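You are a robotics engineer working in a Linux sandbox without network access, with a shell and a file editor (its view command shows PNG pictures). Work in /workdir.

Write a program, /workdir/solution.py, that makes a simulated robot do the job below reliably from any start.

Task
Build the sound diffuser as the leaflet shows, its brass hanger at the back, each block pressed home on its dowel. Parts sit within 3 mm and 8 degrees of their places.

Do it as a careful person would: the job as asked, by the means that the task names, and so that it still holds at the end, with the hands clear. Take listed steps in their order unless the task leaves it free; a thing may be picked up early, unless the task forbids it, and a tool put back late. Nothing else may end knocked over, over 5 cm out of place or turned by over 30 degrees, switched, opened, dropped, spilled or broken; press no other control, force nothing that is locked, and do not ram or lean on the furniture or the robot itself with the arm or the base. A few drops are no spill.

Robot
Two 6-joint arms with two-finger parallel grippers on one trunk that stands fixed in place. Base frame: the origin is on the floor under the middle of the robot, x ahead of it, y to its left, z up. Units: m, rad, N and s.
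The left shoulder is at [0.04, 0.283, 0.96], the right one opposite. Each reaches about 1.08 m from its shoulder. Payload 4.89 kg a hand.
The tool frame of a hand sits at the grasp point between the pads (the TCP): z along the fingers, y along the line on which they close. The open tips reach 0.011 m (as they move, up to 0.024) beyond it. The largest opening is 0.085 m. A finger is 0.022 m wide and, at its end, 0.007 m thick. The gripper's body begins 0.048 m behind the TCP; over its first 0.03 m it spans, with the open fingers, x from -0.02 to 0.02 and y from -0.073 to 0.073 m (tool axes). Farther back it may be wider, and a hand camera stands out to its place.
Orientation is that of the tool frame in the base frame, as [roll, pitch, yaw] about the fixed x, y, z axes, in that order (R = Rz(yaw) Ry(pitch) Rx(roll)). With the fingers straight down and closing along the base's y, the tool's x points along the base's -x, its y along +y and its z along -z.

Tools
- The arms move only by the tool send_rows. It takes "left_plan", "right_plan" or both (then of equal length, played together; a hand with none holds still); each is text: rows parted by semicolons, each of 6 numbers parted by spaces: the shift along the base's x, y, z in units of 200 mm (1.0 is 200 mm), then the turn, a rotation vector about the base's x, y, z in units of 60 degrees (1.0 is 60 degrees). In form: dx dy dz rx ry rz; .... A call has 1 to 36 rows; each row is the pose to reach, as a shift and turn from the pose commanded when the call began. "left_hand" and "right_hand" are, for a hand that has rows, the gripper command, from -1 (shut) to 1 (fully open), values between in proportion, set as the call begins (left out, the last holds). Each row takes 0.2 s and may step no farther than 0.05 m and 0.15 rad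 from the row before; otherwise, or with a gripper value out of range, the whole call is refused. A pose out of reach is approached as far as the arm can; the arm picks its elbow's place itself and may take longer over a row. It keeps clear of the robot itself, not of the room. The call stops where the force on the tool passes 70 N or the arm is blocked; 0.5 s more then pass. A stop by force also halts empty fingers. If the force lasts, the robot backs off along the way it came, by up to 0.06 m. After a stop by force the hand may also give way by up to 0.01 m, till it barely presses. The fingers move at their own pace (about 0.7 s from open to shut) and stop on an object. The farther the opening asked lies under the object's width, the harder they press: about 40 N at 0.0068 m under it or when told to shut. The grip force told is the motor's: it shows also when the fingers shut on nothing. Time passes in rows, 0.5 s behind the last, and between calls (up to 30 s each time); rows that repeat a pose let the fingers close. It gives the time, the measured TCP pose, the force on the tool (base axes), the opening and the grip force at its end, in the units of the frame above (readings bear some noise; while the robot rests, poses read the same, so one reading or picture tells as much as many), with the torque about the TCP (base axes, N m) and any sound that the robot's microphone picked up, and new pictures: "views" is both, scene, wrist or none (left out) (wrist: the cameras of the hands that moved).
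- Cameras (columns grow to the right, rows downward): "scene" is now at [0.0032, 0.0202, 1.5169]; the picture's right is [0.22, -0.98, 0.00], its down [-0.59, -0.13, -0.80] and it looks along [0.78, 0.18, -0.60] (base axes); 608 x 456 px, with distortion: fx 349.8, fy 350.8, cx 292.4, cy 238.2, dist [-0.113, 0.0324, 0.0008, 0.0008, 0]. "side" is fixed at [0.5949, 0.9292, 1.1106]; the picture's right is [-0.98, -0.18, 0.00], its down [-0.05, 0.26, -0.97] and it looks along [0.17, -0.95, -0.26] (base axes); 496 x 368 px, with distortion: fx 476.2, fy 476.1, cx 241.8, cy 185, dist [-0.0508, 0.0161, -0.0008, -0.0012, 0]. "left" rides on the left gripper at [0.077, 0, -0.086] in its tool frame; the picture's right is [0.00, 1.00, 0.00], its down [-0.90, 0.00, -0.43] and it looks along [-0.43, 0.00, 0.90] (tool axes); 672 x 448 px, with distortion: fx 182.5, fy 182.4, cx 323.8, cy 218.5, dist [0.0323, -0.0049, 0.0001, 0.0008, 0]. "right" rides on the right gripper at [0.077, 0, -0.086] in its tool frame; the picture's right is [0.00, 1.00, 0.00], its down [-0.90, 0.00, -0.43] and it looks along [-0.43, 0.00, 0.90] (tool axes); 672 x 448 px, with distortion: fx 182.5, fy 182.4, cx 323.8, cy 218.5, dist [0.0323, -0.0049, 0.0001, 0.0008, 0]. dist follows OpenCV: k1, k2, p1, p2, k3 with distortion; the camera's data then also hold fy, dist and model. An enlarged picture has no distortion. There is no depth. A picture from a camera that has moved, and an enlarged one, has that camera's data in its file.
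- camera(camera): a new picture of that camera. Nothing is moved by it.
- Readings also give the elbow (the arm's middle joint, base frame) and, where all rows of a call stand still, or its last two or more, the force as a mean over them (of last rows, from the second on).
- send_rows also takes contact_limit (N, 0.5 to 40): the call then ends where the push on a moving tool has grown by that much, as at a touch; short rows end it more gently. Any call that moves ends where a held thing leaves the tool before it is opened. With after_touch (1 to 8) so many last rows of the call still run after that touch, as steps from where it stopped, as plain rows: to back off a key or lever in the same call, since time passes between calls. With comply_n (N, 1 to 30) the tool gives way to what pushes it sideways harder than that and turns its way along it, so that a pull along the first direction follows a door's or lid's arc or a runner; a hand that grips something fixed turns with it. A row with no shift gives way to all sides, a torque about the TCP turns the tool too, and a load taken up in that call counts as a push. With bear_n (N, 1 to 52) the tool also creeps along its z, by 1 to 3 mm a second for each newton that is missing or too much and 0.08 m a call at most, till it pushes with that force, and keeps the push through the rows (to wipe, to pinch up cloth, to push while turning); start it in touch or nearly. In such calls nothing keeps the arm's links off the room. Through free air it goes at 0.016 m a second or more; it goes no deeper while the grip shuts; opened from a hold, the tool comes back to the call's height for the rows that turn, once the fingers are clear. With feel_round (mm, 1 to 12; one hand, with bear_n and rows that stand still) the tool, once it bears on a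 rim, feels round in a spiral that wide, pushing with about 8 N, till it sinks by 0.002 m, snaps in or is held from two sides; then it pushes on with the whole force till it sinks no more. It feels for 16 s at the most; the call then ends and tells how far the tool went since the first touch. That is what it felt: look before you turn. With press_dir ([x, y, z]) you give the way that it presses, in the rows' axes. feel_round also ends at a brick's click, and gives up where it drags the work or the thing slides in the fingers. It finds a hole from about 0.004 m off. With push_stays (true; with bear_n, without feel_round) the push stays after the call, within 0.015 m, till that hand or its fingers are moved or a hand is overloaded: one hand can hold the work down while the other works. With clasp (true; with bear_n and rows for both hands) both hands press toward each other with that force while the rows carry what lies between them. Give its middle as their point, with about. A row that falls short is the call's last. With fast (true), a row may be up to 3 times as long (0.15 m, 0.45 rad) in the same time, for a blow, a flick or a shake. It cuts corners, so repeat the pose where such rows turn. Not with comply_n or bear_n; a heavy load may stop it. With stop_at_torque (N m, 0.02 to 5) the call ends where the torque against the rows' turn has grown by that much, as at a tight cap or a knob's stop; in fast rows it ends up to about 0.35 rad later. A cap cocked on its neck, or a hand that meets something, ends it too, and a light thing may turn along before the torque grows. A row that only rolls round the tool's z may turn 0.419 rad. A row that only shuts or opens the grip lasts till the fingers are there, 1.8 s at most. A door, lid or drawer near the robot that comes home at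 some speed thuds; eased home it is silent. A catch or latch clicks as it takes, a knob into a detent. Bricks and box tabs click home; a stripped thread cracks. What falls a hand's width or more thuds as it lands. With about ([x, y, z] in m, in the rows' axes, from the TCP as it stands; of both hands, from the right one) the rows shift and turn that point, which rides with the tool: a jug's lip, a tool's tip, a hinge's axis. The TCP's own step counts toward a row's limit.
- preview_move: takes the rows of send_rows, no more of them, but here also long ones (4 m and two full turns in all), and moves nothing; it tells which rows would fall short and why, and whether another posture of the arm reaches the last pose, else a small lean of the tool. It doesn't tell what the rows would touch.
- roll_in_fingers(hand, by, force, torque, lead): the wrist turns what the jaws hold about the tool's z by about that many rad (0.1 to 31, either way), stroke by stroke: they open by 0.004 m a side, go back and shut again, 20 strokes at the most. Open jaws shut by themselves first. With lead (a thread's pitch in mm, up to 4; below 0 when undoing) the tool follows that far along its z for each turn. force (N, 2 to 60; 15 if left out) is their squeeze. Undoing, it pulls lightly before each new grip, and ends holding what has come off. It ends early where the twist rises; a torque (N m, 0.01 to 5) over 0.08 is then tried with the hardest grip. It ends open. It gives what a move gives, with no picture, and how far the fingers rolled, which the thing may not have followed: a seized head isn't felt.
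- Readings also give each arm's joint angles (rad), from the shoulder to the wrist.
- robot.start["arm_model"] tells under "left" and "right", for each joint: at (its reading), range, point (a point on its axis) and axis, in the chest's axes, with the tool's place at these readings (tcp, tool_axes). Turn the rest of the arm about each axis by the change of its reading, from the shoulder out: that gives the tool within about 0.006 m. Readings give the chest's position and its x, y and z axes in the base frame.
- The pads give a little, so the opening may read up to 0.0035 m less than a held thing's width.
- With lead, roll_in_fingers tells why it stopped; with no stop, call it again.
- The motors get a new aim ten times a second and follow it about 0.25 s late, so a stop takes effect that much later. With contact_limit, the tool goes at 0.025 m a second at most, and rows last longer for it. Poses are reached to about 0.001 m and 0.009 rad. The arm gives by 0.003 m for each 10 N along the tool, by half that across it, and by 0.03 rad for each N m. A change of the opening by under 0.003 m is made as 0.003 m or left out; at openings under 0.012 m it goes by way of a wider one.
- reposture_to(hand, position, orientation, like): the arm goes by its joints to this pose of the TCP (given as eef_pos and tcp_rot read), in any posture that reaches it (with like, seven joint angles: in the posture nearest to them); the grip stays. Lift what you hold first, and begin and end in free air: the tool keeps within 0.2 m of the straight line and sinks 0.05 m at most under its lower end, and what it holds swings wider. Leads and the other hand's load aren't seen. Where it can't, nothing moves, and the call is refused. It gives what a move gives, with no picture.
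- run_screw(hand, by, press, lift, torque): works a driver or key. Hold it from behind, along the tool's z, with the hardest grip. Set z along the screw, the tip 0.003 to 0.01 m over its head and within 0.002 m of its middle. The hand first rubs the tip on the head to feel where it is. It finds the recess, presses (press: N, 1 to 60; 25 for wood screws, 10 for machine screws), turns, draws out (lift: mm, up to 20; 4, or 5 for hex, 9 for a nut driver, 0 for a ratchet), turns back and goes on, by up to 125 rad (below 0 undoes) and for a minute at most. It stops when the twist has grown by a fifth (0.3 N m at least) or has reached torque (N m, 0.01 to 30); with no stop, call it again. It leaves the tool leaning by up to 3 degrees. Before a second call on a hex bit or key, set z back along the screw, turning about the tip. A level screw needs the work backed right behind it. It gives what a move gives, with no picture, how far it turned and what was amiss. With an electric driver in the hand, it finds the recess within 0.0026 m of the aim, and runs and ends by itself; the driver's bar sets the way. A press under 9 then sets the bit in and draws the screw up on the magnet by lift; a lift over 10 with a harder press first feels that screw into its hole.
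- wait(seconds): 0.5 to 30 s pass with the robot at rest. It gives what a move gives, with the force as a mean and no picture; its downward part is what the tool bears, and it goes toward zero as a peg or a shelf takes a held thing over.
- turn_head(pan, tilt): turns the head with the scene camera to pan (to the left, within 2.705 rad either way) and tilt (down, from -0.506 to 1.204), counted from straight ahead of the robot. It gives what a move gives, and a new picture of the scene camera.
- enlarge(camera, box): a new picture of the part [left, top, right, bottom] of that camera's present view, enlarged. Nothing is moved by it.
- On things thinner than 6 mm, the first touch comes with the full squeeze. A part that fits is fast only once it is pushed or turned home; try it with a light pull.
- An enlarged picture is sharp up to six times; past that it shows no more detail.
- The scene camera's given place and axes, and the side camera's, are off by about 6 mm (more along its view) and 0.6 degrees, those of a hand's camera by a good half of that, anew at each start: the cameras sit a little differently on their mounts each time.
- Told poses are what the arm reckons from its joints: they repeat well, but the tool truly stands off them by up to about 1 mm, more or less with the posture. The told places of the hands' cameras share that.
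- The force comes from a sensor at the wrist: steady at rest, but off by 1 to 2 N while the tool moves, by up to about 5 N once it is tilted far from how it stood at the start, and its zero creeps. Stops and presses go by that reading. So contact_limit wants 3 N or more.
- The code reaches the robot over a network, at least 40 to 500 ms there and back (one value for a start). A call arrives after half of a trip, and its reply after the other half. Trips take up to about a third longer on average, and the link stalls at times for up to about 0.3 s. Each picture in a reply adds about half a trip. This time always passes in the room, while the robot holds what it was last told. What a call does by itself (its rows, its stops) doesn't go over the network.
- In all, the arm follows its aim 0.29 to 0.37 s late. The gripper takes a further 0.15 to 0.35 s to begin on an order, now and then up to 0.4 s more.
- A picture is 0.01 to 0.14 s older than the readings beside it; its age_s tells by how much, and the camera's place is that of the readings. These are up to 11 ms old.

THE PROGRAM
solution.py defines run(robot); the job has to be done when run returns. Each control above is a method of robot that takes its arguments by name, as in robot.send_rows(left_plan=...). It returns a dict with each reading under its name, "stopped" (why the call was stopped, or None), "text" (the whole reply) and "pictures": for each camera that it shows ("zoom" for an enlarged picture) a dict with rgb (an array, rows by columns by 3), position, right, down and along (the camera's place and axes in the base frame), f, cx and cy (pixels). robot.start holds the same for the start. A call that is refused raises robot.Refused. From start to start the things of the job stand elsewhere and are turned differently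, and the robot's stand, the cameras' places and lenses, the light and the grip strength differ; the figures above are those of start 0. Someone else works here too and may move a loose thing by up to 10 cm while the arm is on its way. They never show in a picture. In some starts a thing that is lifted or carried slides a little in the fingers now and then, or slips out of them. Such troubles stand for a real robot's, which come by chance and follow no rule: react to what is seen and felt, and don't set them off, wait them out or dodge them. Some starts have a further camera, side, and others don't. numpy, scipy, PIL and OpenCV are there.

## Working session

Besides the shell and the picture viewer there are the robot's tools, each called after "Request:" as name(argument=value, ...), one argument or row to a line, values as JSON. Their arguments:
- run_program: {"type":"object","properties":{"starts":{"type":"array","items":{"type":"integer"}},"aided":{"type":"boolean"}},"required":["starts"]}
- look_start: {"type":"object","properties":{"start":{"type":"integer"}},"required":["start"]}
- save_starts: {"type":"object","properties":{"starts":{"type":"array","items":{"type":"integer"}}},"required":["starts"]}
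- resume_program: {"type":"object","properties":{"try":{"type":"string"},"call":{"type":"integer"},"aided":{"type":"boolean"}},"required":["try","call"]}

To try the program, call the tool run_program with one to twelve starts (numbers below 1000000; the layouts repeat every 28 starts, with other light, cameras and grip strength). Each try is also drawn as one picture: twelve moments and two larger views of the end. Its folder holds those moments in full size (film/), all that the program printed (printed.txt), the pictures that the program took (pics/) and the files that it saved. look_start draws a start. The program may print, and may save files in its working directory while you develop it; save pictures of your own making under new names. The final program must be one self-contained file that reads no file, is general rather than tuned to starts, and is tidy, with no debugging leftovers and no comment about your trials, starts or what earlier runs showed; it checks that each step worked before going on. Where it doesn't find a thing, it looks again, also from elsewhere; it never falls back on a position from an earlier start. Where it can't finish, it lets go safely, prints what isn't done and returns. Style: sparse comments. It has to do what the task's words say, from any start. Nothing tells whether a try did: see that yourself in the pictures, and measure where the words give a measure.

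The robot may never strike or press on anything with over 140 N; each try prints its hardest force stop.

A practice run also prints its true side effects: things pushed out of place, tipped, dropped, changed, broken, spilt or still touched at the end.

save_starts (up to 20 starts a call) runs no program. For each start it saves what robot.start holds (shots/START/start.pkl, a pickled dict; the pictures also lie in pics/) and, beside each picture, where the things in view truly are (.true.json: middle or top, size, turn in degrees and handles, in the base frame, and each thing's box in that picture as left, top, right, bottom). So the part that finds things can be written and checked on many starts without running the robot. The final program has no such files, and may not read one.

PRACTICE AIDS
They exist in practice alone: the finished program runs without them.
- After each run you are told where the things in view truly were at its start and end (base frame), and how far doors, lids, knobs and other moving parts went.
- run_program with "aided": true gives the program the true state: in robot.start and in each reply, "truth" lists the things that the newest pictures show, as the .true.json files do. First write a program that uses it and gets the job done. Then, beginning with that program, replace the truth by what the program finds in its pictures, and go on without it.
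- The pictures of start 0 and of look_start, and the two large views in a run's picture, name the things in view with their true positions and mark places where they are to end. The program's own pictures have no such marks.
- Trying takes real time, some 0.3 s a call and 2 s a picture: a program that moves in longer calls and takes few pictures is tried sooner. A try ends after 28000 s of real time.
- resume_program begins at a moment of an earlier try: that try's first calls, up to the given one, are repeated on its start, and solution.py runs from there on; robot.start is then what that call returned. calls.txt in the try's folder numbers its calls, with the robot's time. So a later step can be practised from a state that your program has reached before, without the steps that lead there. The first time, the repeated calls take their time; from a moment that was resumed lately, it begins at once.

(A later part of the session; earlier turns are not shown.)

```bash
cd /workdir; ls; wc -l parts/*.py; cat parts/a_base.py
```

```text
exp
mont.py
parts
pics
pr.sh
runs
sheet.py
sheet2.py
shots
solution.py
start0
  133 parts/a_base.py
  170 parts/b_view.py
  180 parts/c_robot.py
   99 parts/d_board.py
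  178 parts/e_blocks.py
  100 parts/f_bench.py
   41 parts/x_exp.py
  901 total
"""Builds the sound diffuser: reads the leaflet, finds the blocks, stands them up and presses them on."""
import functools
import itertools

import cv2
import numpy as np
from scipy.optimize import least_squares, linear_sum_assignment
from scipy.spatial.transform import Rotation

X, Y, Z = np.eye(3)
HANDS = ("left", "right")


def unit(v):
    v = np.asarray(v, float)
    return v / np.maximum(np.linalg.norm(v, axis=-1, keepdims=True), 1e-12)


def dot(a, b):
    return np.sum(a * b, axis=-1)


def rot(vector):
    return Rotation.from_rotvec(vector).as_matrix()


def rotvec(matrix):
    return Rotation.from_matrix(matrix).as_rotvec()


def pose(R=np.eye(3), p=(0, 0, 0)):
    T = np.zeros((*np.broadcast_shapes(np.shape(R)[:-2], np.shape(p)[:-1]), 4, 4))
    T[..., :3, :3], T[..., :3, 3], T[..., 3, 3] = R, p, 1
    return T


def inv(T):
    return np.linalg.inv(T)


def apply(T, points):
    return np.asarray(points) @ T[:3, :3].T + T[:3, 3]


def shifted(T, shift):
    T = T.copy()
    T[..., :3, 3] += shift
    return T


def nudged(T, step):
    """T shifted by step[:3] and turned about its own origin by step[3:], both in the outer frame."""
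    return pose(rot(step[3:6]) @ T[:3, :3], T[:3, 3] + step[:3])


def between(A, B, s):
    return pose(rot(s * rotvec(B[:3, :3] @ A[:3, :3].T)) @ A[:3, :3], (1 - s) * A[:3, 3] + s * B[:3, 3])


def gap(A, B):
    return np.linalg.norm(A[:3, 3] - B[:3, 3]), np.linalg.norm(rotvec(B[:3, :3] @ A[:3, :3].T))


def angle_about(axis, a, b):
    return np.arctan2(dot(axis, np.cross(a, b)), dot(a, b) - dot(a, axis) * dot(b, axis))


def tool_down(p, lean=0.0, heading=0.0, roll=0.0):
    """Tool pose whose fingers lean from straight down toward the heading, rolled about their own line."""
    return pose(rot(heading * Z) @ rot(-lean * Y) @ np.diag([-1.0, 1, -1]) @ rot(roll * Z), p)


class Kinematics:
    """Closed-form kinematics of one arm, in the posture that it starts in."""

    def __init__(self, model, chest):
        keep = [i for i, axis in enumerate(model["axis"]) if np.any(axis)]
        self.at = np.array(model["at"])[keep]
        self.range = np.array(model["range"])[keep]
        self.axis = unit(np.array(model["axis"])[keep] @ chest[:3, :3].T)
        self.point = apply(chest, np.array(model["point"])[keep])
        axes = Rotation.from_matrix(np.array(model["tool_axes"]).T).as_matrix()
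        self.tool = chest @ pose(axes, model["tcp"])
        z = self.tool[:3, 2]
        self.hand = (self.tool[:3, 3] - self.point[4]) @ z
        knuckle = self.tool[:3, 3] - self.hand * z
        self.normal = unit(self.axis[1] * np.sign(self.axis[1] @ Y) * [1, 1, 0])
        self.base = np.r_[self.point[0, :2], self.point[1, 2]]
        self.side = (knuckle - self.base) @ self.normal
        self.offset = (knuckle - self.point[4]) @ unit(np.cross(z, self.normal))
        flat = np.array([np.cross(self.normal, Z), Z])
        self.upper = np.linalg.norm(flat @ (self.point[2] - self.point[1]))
        self.fore = np.linalg.norm(flat @ (self.point[3] - self.point[2]))
        self.fore_side = (self.point[3] - self.base) @ self.normal
        self.sign = np.sign([self.axis[0] @ Z, *(self.axis[1:4] @ self.normal),
                             self.axis[4] @ np.cross(z, self.normal), self.axis[5] @ z])
        self.zero = self._angles(self.tool)[0]

    def _angles(self, T):
        z, knuckle = T[..., :3, 2], T[..., :3, 3] - self.hand * T[..., :3, 2]
        d = knuckle - self.base
        swing = np.arctan2(d[..., 1], d[..., 0]) - np.arcsin(
            np.clip(self.side / np.hypot(d[..., 0], d[..., 1]), -1, 1))
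        out = np.stack([np.cos(swing), np.sin(swing), 0 * swing], -1)
        normal = np.cross(Z, out)
        link = unit(np.cross(z, normal))
        wrist = knuckle - self.offset * link
        r, h = dot(wrist - self.base, out), (wrist - self.base)[..., 2]
        span = np.hypot(r, h)
        bend = np.arccos(np.clip((span ** 2 - self.upper ** 2 - self.fore ** 2) / (2 * self.upper * self.fore), -1, 1))
        lift = np.arctan2(r, h) - np.arctan2(self.fore * np.sin(bend), self.upper + self.fore * np.cos(bend))
        pitch = np.arctan2(dot(link, out), link[..., 2]) - lift - bend
        angles = np.stack([swing, lift, bend, pitch, angle_about(link, normal, z),
                           angle_about(z, link, T[..., :3, 0])], -1)
        elbow = self.base + self.upper * (np.sin(lift)[..., None] * out + np.cos(lift)[..., None] * Z)
        fore_end = wrist + (self.fore_side - self.side) * normal
        return angles, self.upper + self.fore - span, (elbow, fore_end, wrist, knuckle)

    def solve(self, T):
        """Joint angles, whether they are comfortably reached, and the points of the arm's links."""
        angles, spare, links = self._angles(T)
        q = self.at + self.sign * (angles - self.zero)
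        middle = self.range.mean(1)
        q = (q - middle + np.pi) % (2 * np.pi) - np.pi + middle
        inside = np.all((q > self.range[:, 0] + 0.08) & (q < self.range[:, 1] - 0.08), axis=-1)
        return q, inside & (spare > 0.012) & (np.abs(np.sin(angles[..., 4])) > 0.4), links

    def forward(self, q):
        T = np.tile(np.eye(4), (len(q), 1, 1))
        for axis, point, turn in zip(self.axis, self.point, (q - self.at).T):
            R = rot(turn[:, None] * axis)
            T = T @ pose(R, point - R @ point)
        return T @ self.tool
```

```bash
cd /workdir; cat parts/b_view.py parts/c_robot.py
```

```text
CORNERS = np.array(list(itertools.product((-1, 1), repeat=3)), float)


class View:
    """An undistorted picture with its camera's pose."""

    def __init__(self, picture, mount=np.eye(4), hidden=()):
        self.image = np.asarray(picture["rgb"], np.float32)
        axes = np.array([picture["right"], picture["down"], picture["along"]]).T
        self.told = pose(Rotation.from_matrix(axes).as_matrix(), picture["position"])
        self.T = self.told @ mount
        self.f = picture["f"]
        self.centre = np.array([picture["cx"], picture["cy"]])
        self.hidden = list(hidden)

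    @property
    def eye(self):
        return self.T[:3, 3]

    def project(self, points):
        q = (points - self.eye) @ self.T[:3, :3]
        return self.centre + self.f * q[..., :2] / np.maximum(q[..., 2:], 1e-3)

    def inside(self, uv, margin=2):
        h, w = self.image.shape[:2]
        return np.all((uv > margin) & (uv < [w - 1 - margin, h - 1 - margin]), axis=-1)

    def sample(self, uv, image=None):
        image = self.image if image is None else image
        flat = np.clip(uv, -9, 9999).reshape(-1, 2).astype(np.float32)
        grid = np.vstack([flat, np.zeros((1024 - len(flat) % 1024, 2), np.float32)]).reshape(-1, 1024, 2)
        out = cv2.remap(image, grid, None, cv2.INTER_LINEAR, borderMode=cv2.BORDER_REPLICATE)
        return out.reshape(-1, *image.shape[2:])[:len(flat)].reshape(*uv.shape[:-1], *image.shape[2:])

    def sees(self, points, boxes=()):
        """Which points lie in the picture with no box (pose, half size) in front of them."""
        seen = self.inside(self.project(points)).ravel()
        rays = (points - self.eye).reshape(-1, 3)
        directions = unit(rays)
        for T, half in [*boxes, *self.hidden]:
            offset = T[:3, 3] - self.eye
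            close = seen & (directions @ offset * np.abs(directions @ offset) > offset @ offset - half @ half)
            if close.any():
                start, ray = -offset @ T[:3, :3], rays[close] @ T[:3, :3] + 1e-12
                a, b = (-half - start) / ray, (half - start) / ray
                near, far = np.minimum(a, b).max(-1), np.maximum(a, b).min(-1)
                seen[close] = ~((near < far) & (far > 0) & (near < 0.995))
        return seen.reshape(points.shape[:-1])

    def tint(self):
        """How much each pixel looks like each kind of block."""
        r, g, b = np.moveaxis(np.log(cv2.GaussianBlur(self.image, (0, 0), 1) + 8), -1, 0)
        red, yellow = r - g, g - b

        def over(value, limit, soft=0.08):
            return np.clip((value - limit) / soft + 0.5, 0, 1)

        return np.stack([over(red, 0.66, 0.15),
                         over(red, 0.07) * over(0.5, red) * over(yellow, 0.14) * over(yellow, red - 0.06),
                         over(-0.25, red, 0.15),
                         over(red, 0.13) * over(0.72, red, 0.15) * over(red, yellow - 0.02) * over(4.9, g, 0.3)], -1)

    def strokes(self):
        """Straight edges beside a block's colour: the rays to their ends, and the colours."""
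        detector = cv2.createLineSegmentDetector(cv2.LSD_REFINE_STD, 0.8, 0.7, 1.2)
        found = [detector.detect(np.uint8(np.clip(np.log(self.image[..., c] / 25 + 1) * 105, 0, 255)))[0] for c in (0, 2)]
        ends = np.concatenate([f for f in found if f is not None] + [np.zeros((0, 1, 4))]).reshape(-1, 2, 2)
        ends = ends[np.linalg.norm(ends[:, 1] - ends[:, 0], axis=1) > 14]
        twin = np.linalg.norm(ends.mean(1)[:, None] - ends.mean(1), axis=-1) < 2
        ends = ends[~np.tril(twin, -1).any(1)]
        normal = unit(ends[:, 1] - ends[:, 0]) @ [[0, 3], [-3, 0]]
        along = np.einsum("sk,nkd->nsd", [[0.75, 0.25], [0.5, 0.5], [0.25, 0.75]], ends)
        tints = np.maximum(*(self.sample(along + side * normal[:, None], self.tint).mean(1) for side in (1, -1))) > 0.5
        rays = np.concatenate([(ends - self.centre) / self.f, np.ones((len(ends), 2, 1))], -1)
        return rays[tints.any(1)], tints[tints.any(1)]

    def grain(self):
        """The colour structure tensor: its trace and its two oriented parts."""
        down, right = np.gradient(cv2.GaussianBlur(np.log(self.image + 25), (0, 0), 0.7), axis=(0, 1))
        xx, yy, xy = dot(right, right), dot(down, down), dot(right, down)
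        return cv2.GaussianBlur(np.stack([xx + yy, xx - yy, 2 * xy], -1), (0, 0), 0.8)

    def edginess(self, points, directions):
        """How well the picture shows an edge of that direction at each point, from -1 to 1."""
        uv = self.project(points)
        along = unit(self.project(points + 0.001 * directions) - uv)
        grain = self.sample(uv, self.grain)
        u, v = along[..., 0], along[..., 1]
        return (grain[..., 1] * (v * v - u * u) - grain[..., 2] * 2 * u * v) / (grain[..., 0] + 0.0005)

    def profiles(self, segments, offsets):
        """Colour steps across each segment at the given pixel offsets, and the segments' normals."""
        a, b = self.project(segments[:, 0]), self.project(segments[:, 1])
        normal = unit(b - a) @ [[0, 1], [-1, 0]]
        along = a[:, None] + np.linspace(0.08, 0.92, 7)[:, None] * (b - a)[:, None]
        points = along[:, :, None] + offsets[:, None, :, None] * normal[:, None, None]
        colour = self.sample(points).mean(1)
        step = np.linalg.norm(colour[:, 2:] - colour[:, :-2], axis=-1)
        return step, colour[:, 1:-1].mean(-1), (a + b) / 2, normal

    def find_edges(self, segments, reach):
        """For each segment the likeliest picture edge within reach (m): point, normal and contrast."""
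        scale = self.f / ((segments.mean(1) - self.eye) @ self.T[:3, 2])
        grid = np.arange(-9, 10)
        spacing = np.maximum(reach * scale / 7, 0.6)
        step, light, middle, normal = self.profiles(segments, spacing[:, None] * grid)
        peak = (step[:, 1:-1] >= step[:, :-2]) & (step[:, 1:-1] >= step[:, 2:])
        contrast = step[:, 1:-1] / (light[:, 1:-1] + 30)
        k = np.argmax(peak * np.sqrt(contrast) * np.exp(-0.5 * (grid[2:-2] / 5.0) ** 2), axis=1)
        rows = np.arange(len(k))
        lo, top, hi = step[rows, k], step[rows, k + 1], step[rows, k + 2]
        offset = (grid[2:-2][k] + np.clip(0.5 * (hi - lo) / (2 * top - lo - hi + 1e-6), -0.5, 0.5)) * spacing
        return middle + offset[:, None] * normal, normal, contrast[rows, k] * peak[rows, k], scale


def box_segments(half, length=0.01):
    """Short pieces of a box's edges, with the normals of the two faces that meet at each."""
    segments, normals = [], []
    for axis in range(3):
        u, v = np.eye(3)[[(axis + 1) % 3, (axis + 2) % 3]]
        cuts = np.linspace(-half[axis] + 0.001, half[axis] - 0.001, max(2, round(2 * half[axis] / length)) + 1)
        for su, sv in itertools.product((-1, 1), repeat=2):
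            points = (su * u + sv * v) * half + cuts[:, None] * np.eye(3)[axis]
            segments.append(np.stack([points[:-1], points[1:]], 1))
            normals.append(np.tile([su * u, sv * v], (len(cuts) - 1, 1, 1)))
    return np.concatenate(segments), np.concatenate(normals)


def facing(segments, normals, eye):
    """How squarely each of a segment's two faces is turned to the eye."""
    return dot(normals, unit(eye - segments.mean(1))[:, None])


def fit_edges(sights, place, start, prior, reaches):
    """Finds the parameters that lay model segments on picture edges.

    sights(x) lists (view, model segments) that are visible, place(x, view, points) gives their pixels,
    and prior holds each parameter's spread. Returns the parameters, their covariance and the share of
    the segments that lie on an edge.
    """
    x, covariance, share = np.array(start, float), np.diag(np.square(prior)), 0.0
    for reach in reaches:
        found = []
        for view, local, world in sights(x):
            if len(local):
                found.append((view, local.mean(1), *view.find_edges(world, reach)))
        if not found:
            break

        def misses(x):
            return np.concatenate([dot(place(x, v, p) - at, n) / s for v, p, at, n, _, s in found])

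        contrast, scale = (np.concatenate([f[i] for f in found]) for i in (4, 5))
        noise = np.hypot(0.25 / scale, 0.00008)
        trust = np.clip(contrast / 0.08, 0, 1) ** 2 / noise ** 2
        width = np.maximum(0.3 * reach, 2 * noise)
        miss = misses(x)
        J = np.stack([(misses(x + 1e-5 * e) - miss) / 1e-5 for e in np.eye(len(x))], 1)
        for _ in range(4):
            weight = trust / (1 + (miss / width) ** 2) ** 2
            covariance = np.linalg.inv(J.T @ (J * weight[:, None]) + np.diag(np.power(prior, -2.0)))
            step = -covariance @ (J.T @ (weight * miss) + (x - start) / np.square(prior))
            x, miss = x + step, miss + J @ step
        share = np.mean(np.clip(contrast / 0.05, 0, 1) * (np.abs(miss) < np.maximum(3 * noise, 0.0005)))
    return x, covariance, share


CAMERA = pose(rot([-0.3487, -0.3487, 1.5427]), [0.077, 0, -0.086])


def box(low, high, T=np.eye(4)):
    low, high = np.array(low, float), np.array(high, float)
    return T @ pose(p=(low + high) / 2), np.abs(high - low) / 2


def fingertip(opening):
    """How far the finger tips stand beyond the TCP at this opening."""
    return np.sqrt(0.0575 ** 2 - (opening / 2 - 0.0057) ** 2) - 0.033


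def gripper_boxes(opening):
    """The hand in its tool frame: two pads first, then the rest of the fingers, the body and the camera."""
    w, tip = opening / 2, fingertip(opening)
    fingers = [([-0.011, w, tip - 0.038], [0.011, w + 0.007, tip]),
               ([-0.008, w + 0.006, tip - 0.045], [0.008, w + 0.014, tip - 0.006]),
               ([-0.0195, w, tip - 0.06], [0.0195, w + 0.011, tip - 0.037]),
               ([-0.015, w, tip - 0.075], [0.015, w + 0.033, tip - 0.042])]
    boxes = [box(np.multiply(a, [1, s, 1]), np.multiply(b, [1, s, 1])) for a, b in fingers for s in (1, -1)]
    return boxes + [box([-0.02, -0.073, -0.1], [0.02, 0.073, -0.048]),
                    box([-0.038, -0.038, -0.29], [0.038, 0.038, -0.098]),
                    box([-0.055, -0.02, -0.12], [-0.03, 0.02, -0.08]),
                    box([-0.016, -0.016, -0.028], [0.016, 0.016, 0.001], CAMERA)]


def link_box(a, b, radius):
    along = unit(b - a)
    across = unit(np.cross(along, [0.02, 0.03, 1]))
    half = np.linalg.norm(b - a, axis=-1)[..., None] / 2 * X + radius
    return pose(np.stack([along, across, np.cross(along, across)], -1), (a + b) / 2), half


def clearance(boxes, obstacles, cap=0.03):
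    """The least gap (up to cap) of each box, given as arrays of poses and half sizes, to the obstacles."""
    A, half = boxes[0].reshape(-1, 4, 4), np.broadcast_to(boxes[1], (*boxes[0].shape[:-2], 3)).reshape(-1, 3)
    gaps = np.full(len(A), cap)
    if len(obstacles) and len(A):
        B, other = (np.array(part) for part in zip(*obstacles))
        bounds = [dot(np.abs(T[:, :3, :3]), h[:, None]) for T, h in ((A, half), (B, other))]
        near = np.abs(A[:, None, :3, 3] - B[:, :3, 3]) < bounds[0][:, None] + bounds[1] + cap
        i, j = np.nonzero(near.all(-1))
        a, b = A[i, :3, :3].transpose(0, 2, 1), B[j, :3, :3].transpose(0, 2, 1)
        axes = np.concatenate([a, b, unit(np.cross(a[:, :, None], b[:, None]).reshape(-1, 9, 3) + 1e-9)], 1)
        apart = (np.abs(dot(axes, (A[i, :3, 3] - B[j, :3, 3])[:, None]))
                 - dot(np.abs(axes @ A[i, :3, :3]), half[i, None]) - dot(np.abs(axes @ B[j, :3, :3]), other[j, None]))
        np.minimum.at(gaps, i, apart.max(1))
    return gaps.reshape(boxes[0].shape[:-2])


class Hand:
    def __init__(self, name, start):
        self.name = name
        self.side = 1 if name == "left" else -1
        self.kin = Kinematics(start["arm_model"][name], pose(np.array(start["chest axes"]).T, start["chest position"]))
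        self.mount = np.eye(4)
        self.held = None
        self.read(start)
        self.aim = self.now

    def read(self, reply):
        turn = Rotation.from_euler("xyz", reply[self.name + "_tcp_rot"]).as_matrix()
        self.now = pose(turn, reply[self.name + "_eef_pos"])
        self.opening = reply[self.name + "_opening"]
        self.force = np.array(reply[self.name + "_force"])

    def shape(self, poses, opening=None):
        """Boxes of the hand at these poses and, with a margin, of its wrist and arm."""
        local, half = (np.array(part) for part in zip(*gripper_boxes(self.opening if opening is None else opening)))
        elbow, fore_end, wrist, knuckle = self.kin.solve(poses)[2]
        links = [link_box(wrist, knuckle, 0.05), link_box(fore_end, wrist, 0.055), link_box(elbow, fore_end, 0.055)]
        return (np.concatenate([poses[:, None] @ local, np.stack([T for T, _ in links], 1)], 1),
                np.concatenate([np.tile(half, (len(poses), 1, 1)), np.stack([h for _, h in links], 1)], 1))

    def boxes(self, at=None):
        T, half = self.shape((self.now if at is None else at)[None])
        return list(zip(T[0], half[0]))

    def swing(self, start, goal, rise=0.0):
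        """Poses from start to goal with the joints turning evenly, arched up by about rise."""
        a, b = self.kin.solve(np.array([start, goal]))[0]
        s = np.linspace(0, 1, 8 + int(np.abs(b - a).max() / 0.03 + gap(start, goal)[0] / 0.01 + rise / 0.005))[:, None]
        arch = np.sqrt(np.clip(np.sin(np.pi * s), 0, 1)) * rise / 0.8 * self.kin.sign * [0, -1, 0, 1, 0, 0]
        return list(self.kin.forward(a + s * (b - a) + arch))


def line(start, goal, step=0.004):
    distance, angle = gap(start, goal)
    count = 1 + int(max(distance / step, angle / 0.03))
    return [between(start, goal, (i + 1) / count) for i in range(count)]


def thin_out(start, path, stride=0.047):
    """The fewest of a dense path's poses that keep every row within its limits."""
    rows, last = [start], start
    for T in path:
        distance, angle = gap(rows[-1], T)
        if (distance > stride or angle > 0.142) and last is not rows[-1]:
            rows.append(last)
            distance, angle = gap(last, T)
        if distance > stride or angle > 0.142:
            count, first = 1 + int(max(distance / stride, angle / 0.142)), rows[-1]
            rows += [between(first, T, (i + 1) / count) for i in range(count - 1)]
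        last = T
    return rows[1:] + [last]


class Body:
    """The robot's two hands and its cameras."""

    def __init__(self, robot):
        self.robot = robot
        self.hands = [Hand(name, robot.start) for name in HANDS]
        self.raw = dict(robot.start["pictures"])
        self.heard = ""

    def other(self, hand):
        return self.hands[hand is self.hands[0]]

    def send(self, plans, grips=None, **options):
        """Plays rows of poses for each hand in plans; returns why it stopped early, or None."""
        count = max(len(rows) for rows in plans.values())
        orders = {hand.name + "_hand": float(np.clip(width / 0.0425 - 1, -1, 1)) for hand, width in (grips or {}).items()}
        self.heard = ""
        for first in range(0, count, 36):
            for hand, rows in plans.items():
                part = np.array((rows + rows[-1:] * count)[first:min(first + 36, count)])
                shift = (part[:, :3, 3] - hand.aim[:3, 3]) / 0.2
                turn = rotvec(part[:, :3, :3] @ hand.aim[:3, :3].T) / (np.pi / 3)
                orders[hand.name + "_plan"] = ";".join(" ".join(f"{v:.5f}" for v in row) for row in np.hstack([shift, turn]))
                hand.aim = part[-1]
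            reply = self.robot.send_rows(**orders, **options)
            self.heard += str(reply.get("heard", ""))
            for hand in self.hands:
                hand.read(reply)
            if reply["stopped"]:
                for hand in plans:
                    hand.aim = hand.now
                return reply["stopped"]
        return None

    def move(self, hand, *goals, stride=0.047, grip=None, **options):
        """A straight move through the goals."""
        rows = [hand.aim]
        for goal in goals:
            rows += thin_out(rows[-1], [goal], stride)
        return self.send({hand: rows[1:]}, None if grip is None else {hand: grip}, **options)

    def grip(self, hand, width):
        self.send({hand: [hand.aim]}, {hand: width})

    def turn_head(self, target):
        offset = target - self.raw["scene"]["position"]
        reply = self.robot.turn_head(pan=float(np.arctan2(offset[1], offset[0])),
                                     tilt=float(np.arctan2(-offset[2], np.hypot(*offset[:2]))))
        self.raw["scene"] = reply["pictures"]["scene"]

    def look(self, hand, points=None, frame=None):
        """An enlarged picture by a hand's camera (the head's with no hand) of these points or of a frame."""
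        name = hand.name if hand else "scene"
        raw = self.raw[name]
        size = np.array(raw["rgb"].shape[1::-1], float)
        if frame is None:
            q = apply(inv(hand.now @ CAMERA if hand else View(raw).T), points)
            q = np.clip(q[:, :2] / np.maximum(q[:, 2:], 0.02), -1.9, 1.9)
            square = dot(q, q)[:, None]
            uv = [raw["cx"], raw["cy"]] + raw["f"] * q * (1 + raw["dist"][0] * square + raw["dist"][1] * square ** 2)
            low, high = np.clip(uv.min(0), 0, size), np.clip(uv.max(0), 0, size)
            half = size / 2 * np.clip(((high - low + 8) / size).max(), 1 / 6, 1)
            middle = np.clip((low + high) / 2, half, size - half)
            frame = [*(middle - half), *(middle + half)]
        picture = self.robot.enlarge(camera=name, box=[int(round(v)) for v in frame])["pictures"]["zoom"]
        hidden = [(T, half + 0.0015) for h in self.hands for i, (T, half) in enumerate(h.boxes())
                  if h is not hand or i < 9]
        view = View(picture, hand.mount if hand else np.eye(4), hidden)
        view.hand = hand
        return view
```

```bash
cd /workdir; cat parts/d_board.py parts/f_bench.py
```

```text
PITCH, DOWEL_RADIUS, DOWEL_HEIGHT = 0.04, 0.004, 0.014
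DOWELS = np.array([[(1.5 - row) * PITCH, (2 - column) * PITCH, 0] for row in range(4) for column in range(5)])
BOARD_HALF = np.array([0.086, 0.112, 0.009])
MOUNT_SPREAD = [0.0025, 0.0025, 0.005, 0.005, 0.005, 0.005]


def board_segments(eye):
    """Outlines of the dowels and of the board's top, in the board's frame, as seen from the eye."""
    near = unit((eye - DOWELS) * [1, 1, 0])

    def rim(degrees, height, radius=DOWEL_RADIUS):
        angle = np.radians(degrees)
        return DOWELS + radius * (np.cos(angle) * near + np.sin(angle) * np.cross(Z, near)) + height * Z

    pieces = [(rim(side, 0.001), rim(side, 0.011)) for side in (90, -90)]
    pieces += [(rim(a, 0), rim(a + 35, 0)) for a in (-35, 0)]
    pieces += [(rim(a, DOWEL_HEIGHT, 0.003), rim(a + 35, DOWEL_HEIGHT, 0.003)) for a in (145, 180)]
    segments, normals = box_segments(BOARD_HALF, 0.007)
    top = segments[np.any(normals[..., 2] > 0, axis=1)] - BOARD_HALF[2] * Z
    return np.concatenate([*(np.stack(piece, 1) for piece in pieces), top])


def spot_board(view, around, span=0.36):
    """The board pose whose grid of dowels best matches the picture's small busy spots, and its score."""
    busy = np.hypot(*np.gradient(cv2.GaussianBlur(np.log(view.image.mean(-1) + 20), (0, 0), 0.7)))
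    kernel = np.zeros((61, 81), np.float32)
    kernel[::10, ::10] = -1 / 43
    kernel[::20, ::20] = 1 / 20
    steps = np.arange(-span - 0.1, span + 0.1, 0.002)
    grid = np.stack(np.broadcast_arrays(steps[:, None], steps, DOWEL_HEIGHT / 2), -1)
    best = (-1.0, None)
    for lift, turn in itertools.product(np.arange(-0.09, 0.1, 0.03), np.arange(-0.3, 0.31, 0.06)):
        T = pose(rot(turn * Z), around + lift * Z)
        uv = view.project(apply(T, grid))
        level = np.log(cv2.GaussianBlur(view.sample(uv, busy), (0, 0), 1.7) + 0.004)
        level = 0.6 * np.tanh((level - cv2.blur(level, (20, 20))) / 0.6) * view.inside(uv)
        score = cv2.filter2D(level, -1, kernel)[50:-50, 50:-50]
        at = np.unravel_index(score.argmax(), score.shape)
        if score[at] > best[0]:
            best = (score[at], T @ pose(p=[*steps[np.add(at, 50)], 0]))
    return best[1], best[0]


def best_shifts(view, segments, span, depth=0.0, count=1):
    """The distinct shifts across (and along) the line of sight that lay the most segments on edges."""
    ray = segments.mean((0, 1)) - view.eye
    right = unit(np.cross(view.T[:3, 1], ray))
    steps = np.arange(-round(span / 0.0012), round(span / 0.0012) + 1) * 0.0012
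    depths = np.arange(-round(depth / 0.02), round(depth / 0.02) + 1) * 0.02
    shifts = np.array(list(itertools.product(steps, steps, depths))) @ [right, unit(np.cross(ray, right)), ray]
    score = view.edginess(segments.mean(1) + shifts[:, None], unit(segments[:, 1] - segments[:, 0])).mean(1)
    best = []
    while len(best) < count and score.max() > -1:
        best.append(shifts[score.argmax()])
        score[np.linalg.norm(np.cross(shifts - best[-1], unit(ray)), axis=1) < 0.002] = -1
    return best


def fit_board(view, guess, prior, span, depth=0.0, boxes=()):
    """The board's pose as this view sees it, with its covariance and the number of edges that agree."""
    def visible(T):
        local = board_segments(apply(inv(T), view.eye))
        local = local[view.sees(apply(T, local.mean(1)), boxes)]
        return view, local, apply(T, local)

    def fit(T):
        x, covariance, share = fit_edges(lambda x: [visible(nudged(T, x))],
                                         lambda x, v, p: v.project(apply(nudged(T, x), p)),
                                         np.zeros(6), prior, (0.003, 0.002, 0.0015, 0.001, 0.001))
        return nudged(T, x), covariance, share * len(visible(T)[1])

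    if len(visible(guess)[1]) < 20:
        return guess, np.diag(np.square(prior)), 0
    return max((fit(shifted(guess, shift)) for shift in best_shifts(view, visible(guess)[2], span, depth, 6)),
               key=lambda result: result[2])


def calibrate(sightings, guess, felt=None):
    """The level board pose and the cameras' mounts that best explain the sightings and the felt height."""
    cameras = list(dict.fromkeys(view.hand for view, _, _ in sightings))
    spread = np.r_[1, 1, 1, 1, np.outer([1 if hand else 2 for hand in cameras], MOUNT_SPREAD).ravel()]

    def unpack(x):
        mounts = {hand: nudged(np.eye(4), x[4 + 6 * i:10 + 6 * i]) for i, hand in enumerate(cameras)}
        return nudged(pose(rot(angle_about(Z, X, guess[:3, 0]) * Z), guess[:3, 3]), [*x[:3], 0, 0, x[3]]), mounts

    def misses(x):
        board, mounts = unpack(x)
        out = [x / spread, [] if felt is None else [(board[2, 3] - felt) / 0.0004]]
        for view, seen, covariance in sightings:
            T = view.T @ inv(view.told @ mounts[view.hand]) @ board
            miss = np.r_[T[:3, 3] - seen[:3, 3], rotvec(T[:3, :3] @ seen[:3, :3].T)]
            total = 4 * covariance + np.diag(np.repeat([0.0006, 0.0015], 3) ** 2)
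            out.append(np.linalg.solve(np.linalg.cholesky(total), miss))
        return np.concatenate(out)

    return unpack(least_squares(misses, np.zeros(len(spread)), x_scale=0.003, loss="soft_l1", f_scale=2).x)


TRAY, TABLE = -0.018, -0.027


def chroma(colours):
    """Redness, yellowness and lightness on a logarithmic scale."""
    r, g, b = np.moveaxis(np.log(colours + 8), -1, 0)
    return np.stack([r - g, g - b, g], -1)


def read_plan(view):
    """The kind of block on each dowel, from the leaflet's view from above; None where it isn't legible."""
    tone = chroma(cv2.GaussianBlur(view.image, (0, 0), 0.8))
    for dark in (4.9, 4.6, 4.3):
        ink = np.uint8((np.abs(tone[..., :2]).max(-1) > 0.22) | (tone[..., 2] < dark))
        count, labels, stats, _ = cv2.connectedComponentsWithStats(cv2.morphologyEx(ink, cv2.MORPH_OPEN, np.ones((4, 4))))
        for label in np.nonzero(stats[1:, cv2.CC_STAT_AREA] > 1500)[0] + 1:
            rim = max(cv2.findContours(np.uint8(labels == label), cv2.RETR_EXTERNAL, cv2.CHAIN_APPROX_NONE)[0], key=len)
            hull = cv2.approxPolyDP(cv2.convexHull(rim), 2, True)[:, 0].astype(np.float32)
            if not 4 <= len(hull) <= 14:
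                continue
            quad = max((np.array(q) for q in itertools.combinations(hull, 4)), key=cv2.contourArea)
            for turn in range(4):
                plan = read_grid(view, tone, ink, np.roll(quad, turn, axis=0))
                if plan is not None:
                    return plan
    return None


def read_grid(view, tone, ink, quad):
    """Reads the drawing with these corners (clockwise from the back left) if it shows hanger and blocks."""
    H = cv2.getPerspectiveTransform(np.float32(BOARD_HALF[:2] * [[1, 1], [1, -1], [-1, -1], [-1, 1]]), quad)

    def at(points, image):
        return view.sample(cv2.perspectiveTransform(np.float32(points).reshape(-1, 1, 2), H).reshape(np.shape(points)), image)

    if list(at([[0.096, 0.013], [0.096, -0.013], [-0.096, 0.013], [-0.096, -0.013]], ink) > 0) != [1, 1, 0, 0]:
        return None
    cells = at(DOWELS[:, None, :2] + 0.008 * CORNERS[::2, :2], tone)
    red, yellow, light = cells.mean(1).T
    likeness = np.stack([red - yellow / 2, light + yellow, -red, -light], 1)
    likeness = (likeness - likeness.mean(0)) / (likeness.std(0) + 1e-6)
    plan = linear_sum_assignment(np.repeat(likeness, 5, axis=1), maximize=True)[1] // 5
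    means = np.array([cells[plan == kind].mean((0, 1)) for kind in range(4)])
    distances = np.linalg.norm(cells[:, :, None] - means, axis=-1)
    apart = np.sort(np.linalg.norm(means[:, None] - means, axis=-1))[:, 1].min()
    return plan if apart > 0.3 and np.all(distances.argmin(-1) == plan[:, None]) else None


def hanger_at_back(views, board):
    """Whether the back edge of the board shows more brass than the front edge."""
    lead = 0.0
    for view in views:
        points = apply(board, [[[x, y, 0.002] for y in (-0.013, -0.009, 0.009, 0.013)] for x in (0.095, -0.095)])
        if view.sees(points).all():
            lead += np.subtract(*chroma(view.sample(view.project(points)))[..., 1].mean(1))
    return lead > 0


def table_tones(views, board, points, boxes):
    """The median tone of points given in the board's frame, over the views that see them."""
    points = apply(board, points)
    tones = np.ma.array([chroma(view.sample(view.project(points))) for view in views])
    tones[~np.array([view.sees(points, boxes) for view in views])] = np.ma.masked
    return np.ma.median(tones, axis=0).filled(np.nan)


def jig_boxes(board):
    cleats = [box([0.046 * sx, 0.072 * sy, TRAY], [0.098 * sx, 0.124 * sy, -0.007], board) for sx, sy in CORNERS[::2, :2]]
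    return [box(-BOARD_HALF * [1, 1, 2], BOARD_HALF * [1, 1, 0], board), *cleats,
            box([-2, -2, TABLE - 0.3], [2, 2, TABLE], board)]


def measure_bench(views, board, boxes):
    """The grey tray's extent in the board's frame, and boxes round the leaflet and round other clutter."""
    xs, ys = np.arange(-0.3, 0.3, 0.003), np.arange(-0.6, 0.6, 0.003)
    grid = np.stack(np.broadcast_arrays(xs[:, None], ys, TRAY), -1)
    tone = table_tones(views, board, grid, boxes)
    grey, wood = np.abs(tone[..., :2]).max(-1) < 0.25, tone[..., 1] > 0.28
    extent = []
    for axis, steps, across in ((0, xs, np.abs(ys) < 0.25), (1, ys, np.abs(xs + 0.04) < 0.1)):
        lead = np.compress(across, grey * 1.0 - wood, axis=1 - axis).sum(1 - axis)
        ends = steps[(lead < 0) & (np.abs(steps) > BOARD_HALF[axis] + 0.015)]
        extent.append([ends[ends < 0].max(initial=steps[0]) - 0.002, ends[ends > 0].min(initial=steps[-1]) + 0.002])
    low, high = np.array(extent).T

    grid[..., 2] = TABLE
    tone = table_tones(views, board, grid, boxes)
    beside = np.any((grid[..., :2] < low - 0.015) | (grid[..., :2] > high + 0.015), axis=-1)
    strange = np.linalg.norm(tone[..., :2] - np.nanmedian(tone[beside & wood], axis=0)[:2], axis=-1) > 0.28
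    strange = cv2.morphologyEx(np.uint8(strange & beside), cv2.MORPH_OPEN, np.ones((5, 5))) > 0
    behind = strange[:, np.abs(ys) < 0.15].mean(1) * (xs > 0) > 0.3
    back = xs[behind].min(initial=high[0] + 0.1) - 0.005
    clutter = []
    for side, edge in ((-1, low[1]), (1, high[1])):
        spots = grid[strange & (side * ys > side * edge) & (xs[:, None] > low[0]) & (xs[:, None] < back)]
        if len(spots):
            clutter.append(box([spots[:, 0].min(), side * (side * spots[:, 1]).min(), TABLE], [1, side, TABLE + 0.07], board))
    return low, high, box([back, -1, TABLE], [1, 1, TABLE + 0.32], board), clutter
```

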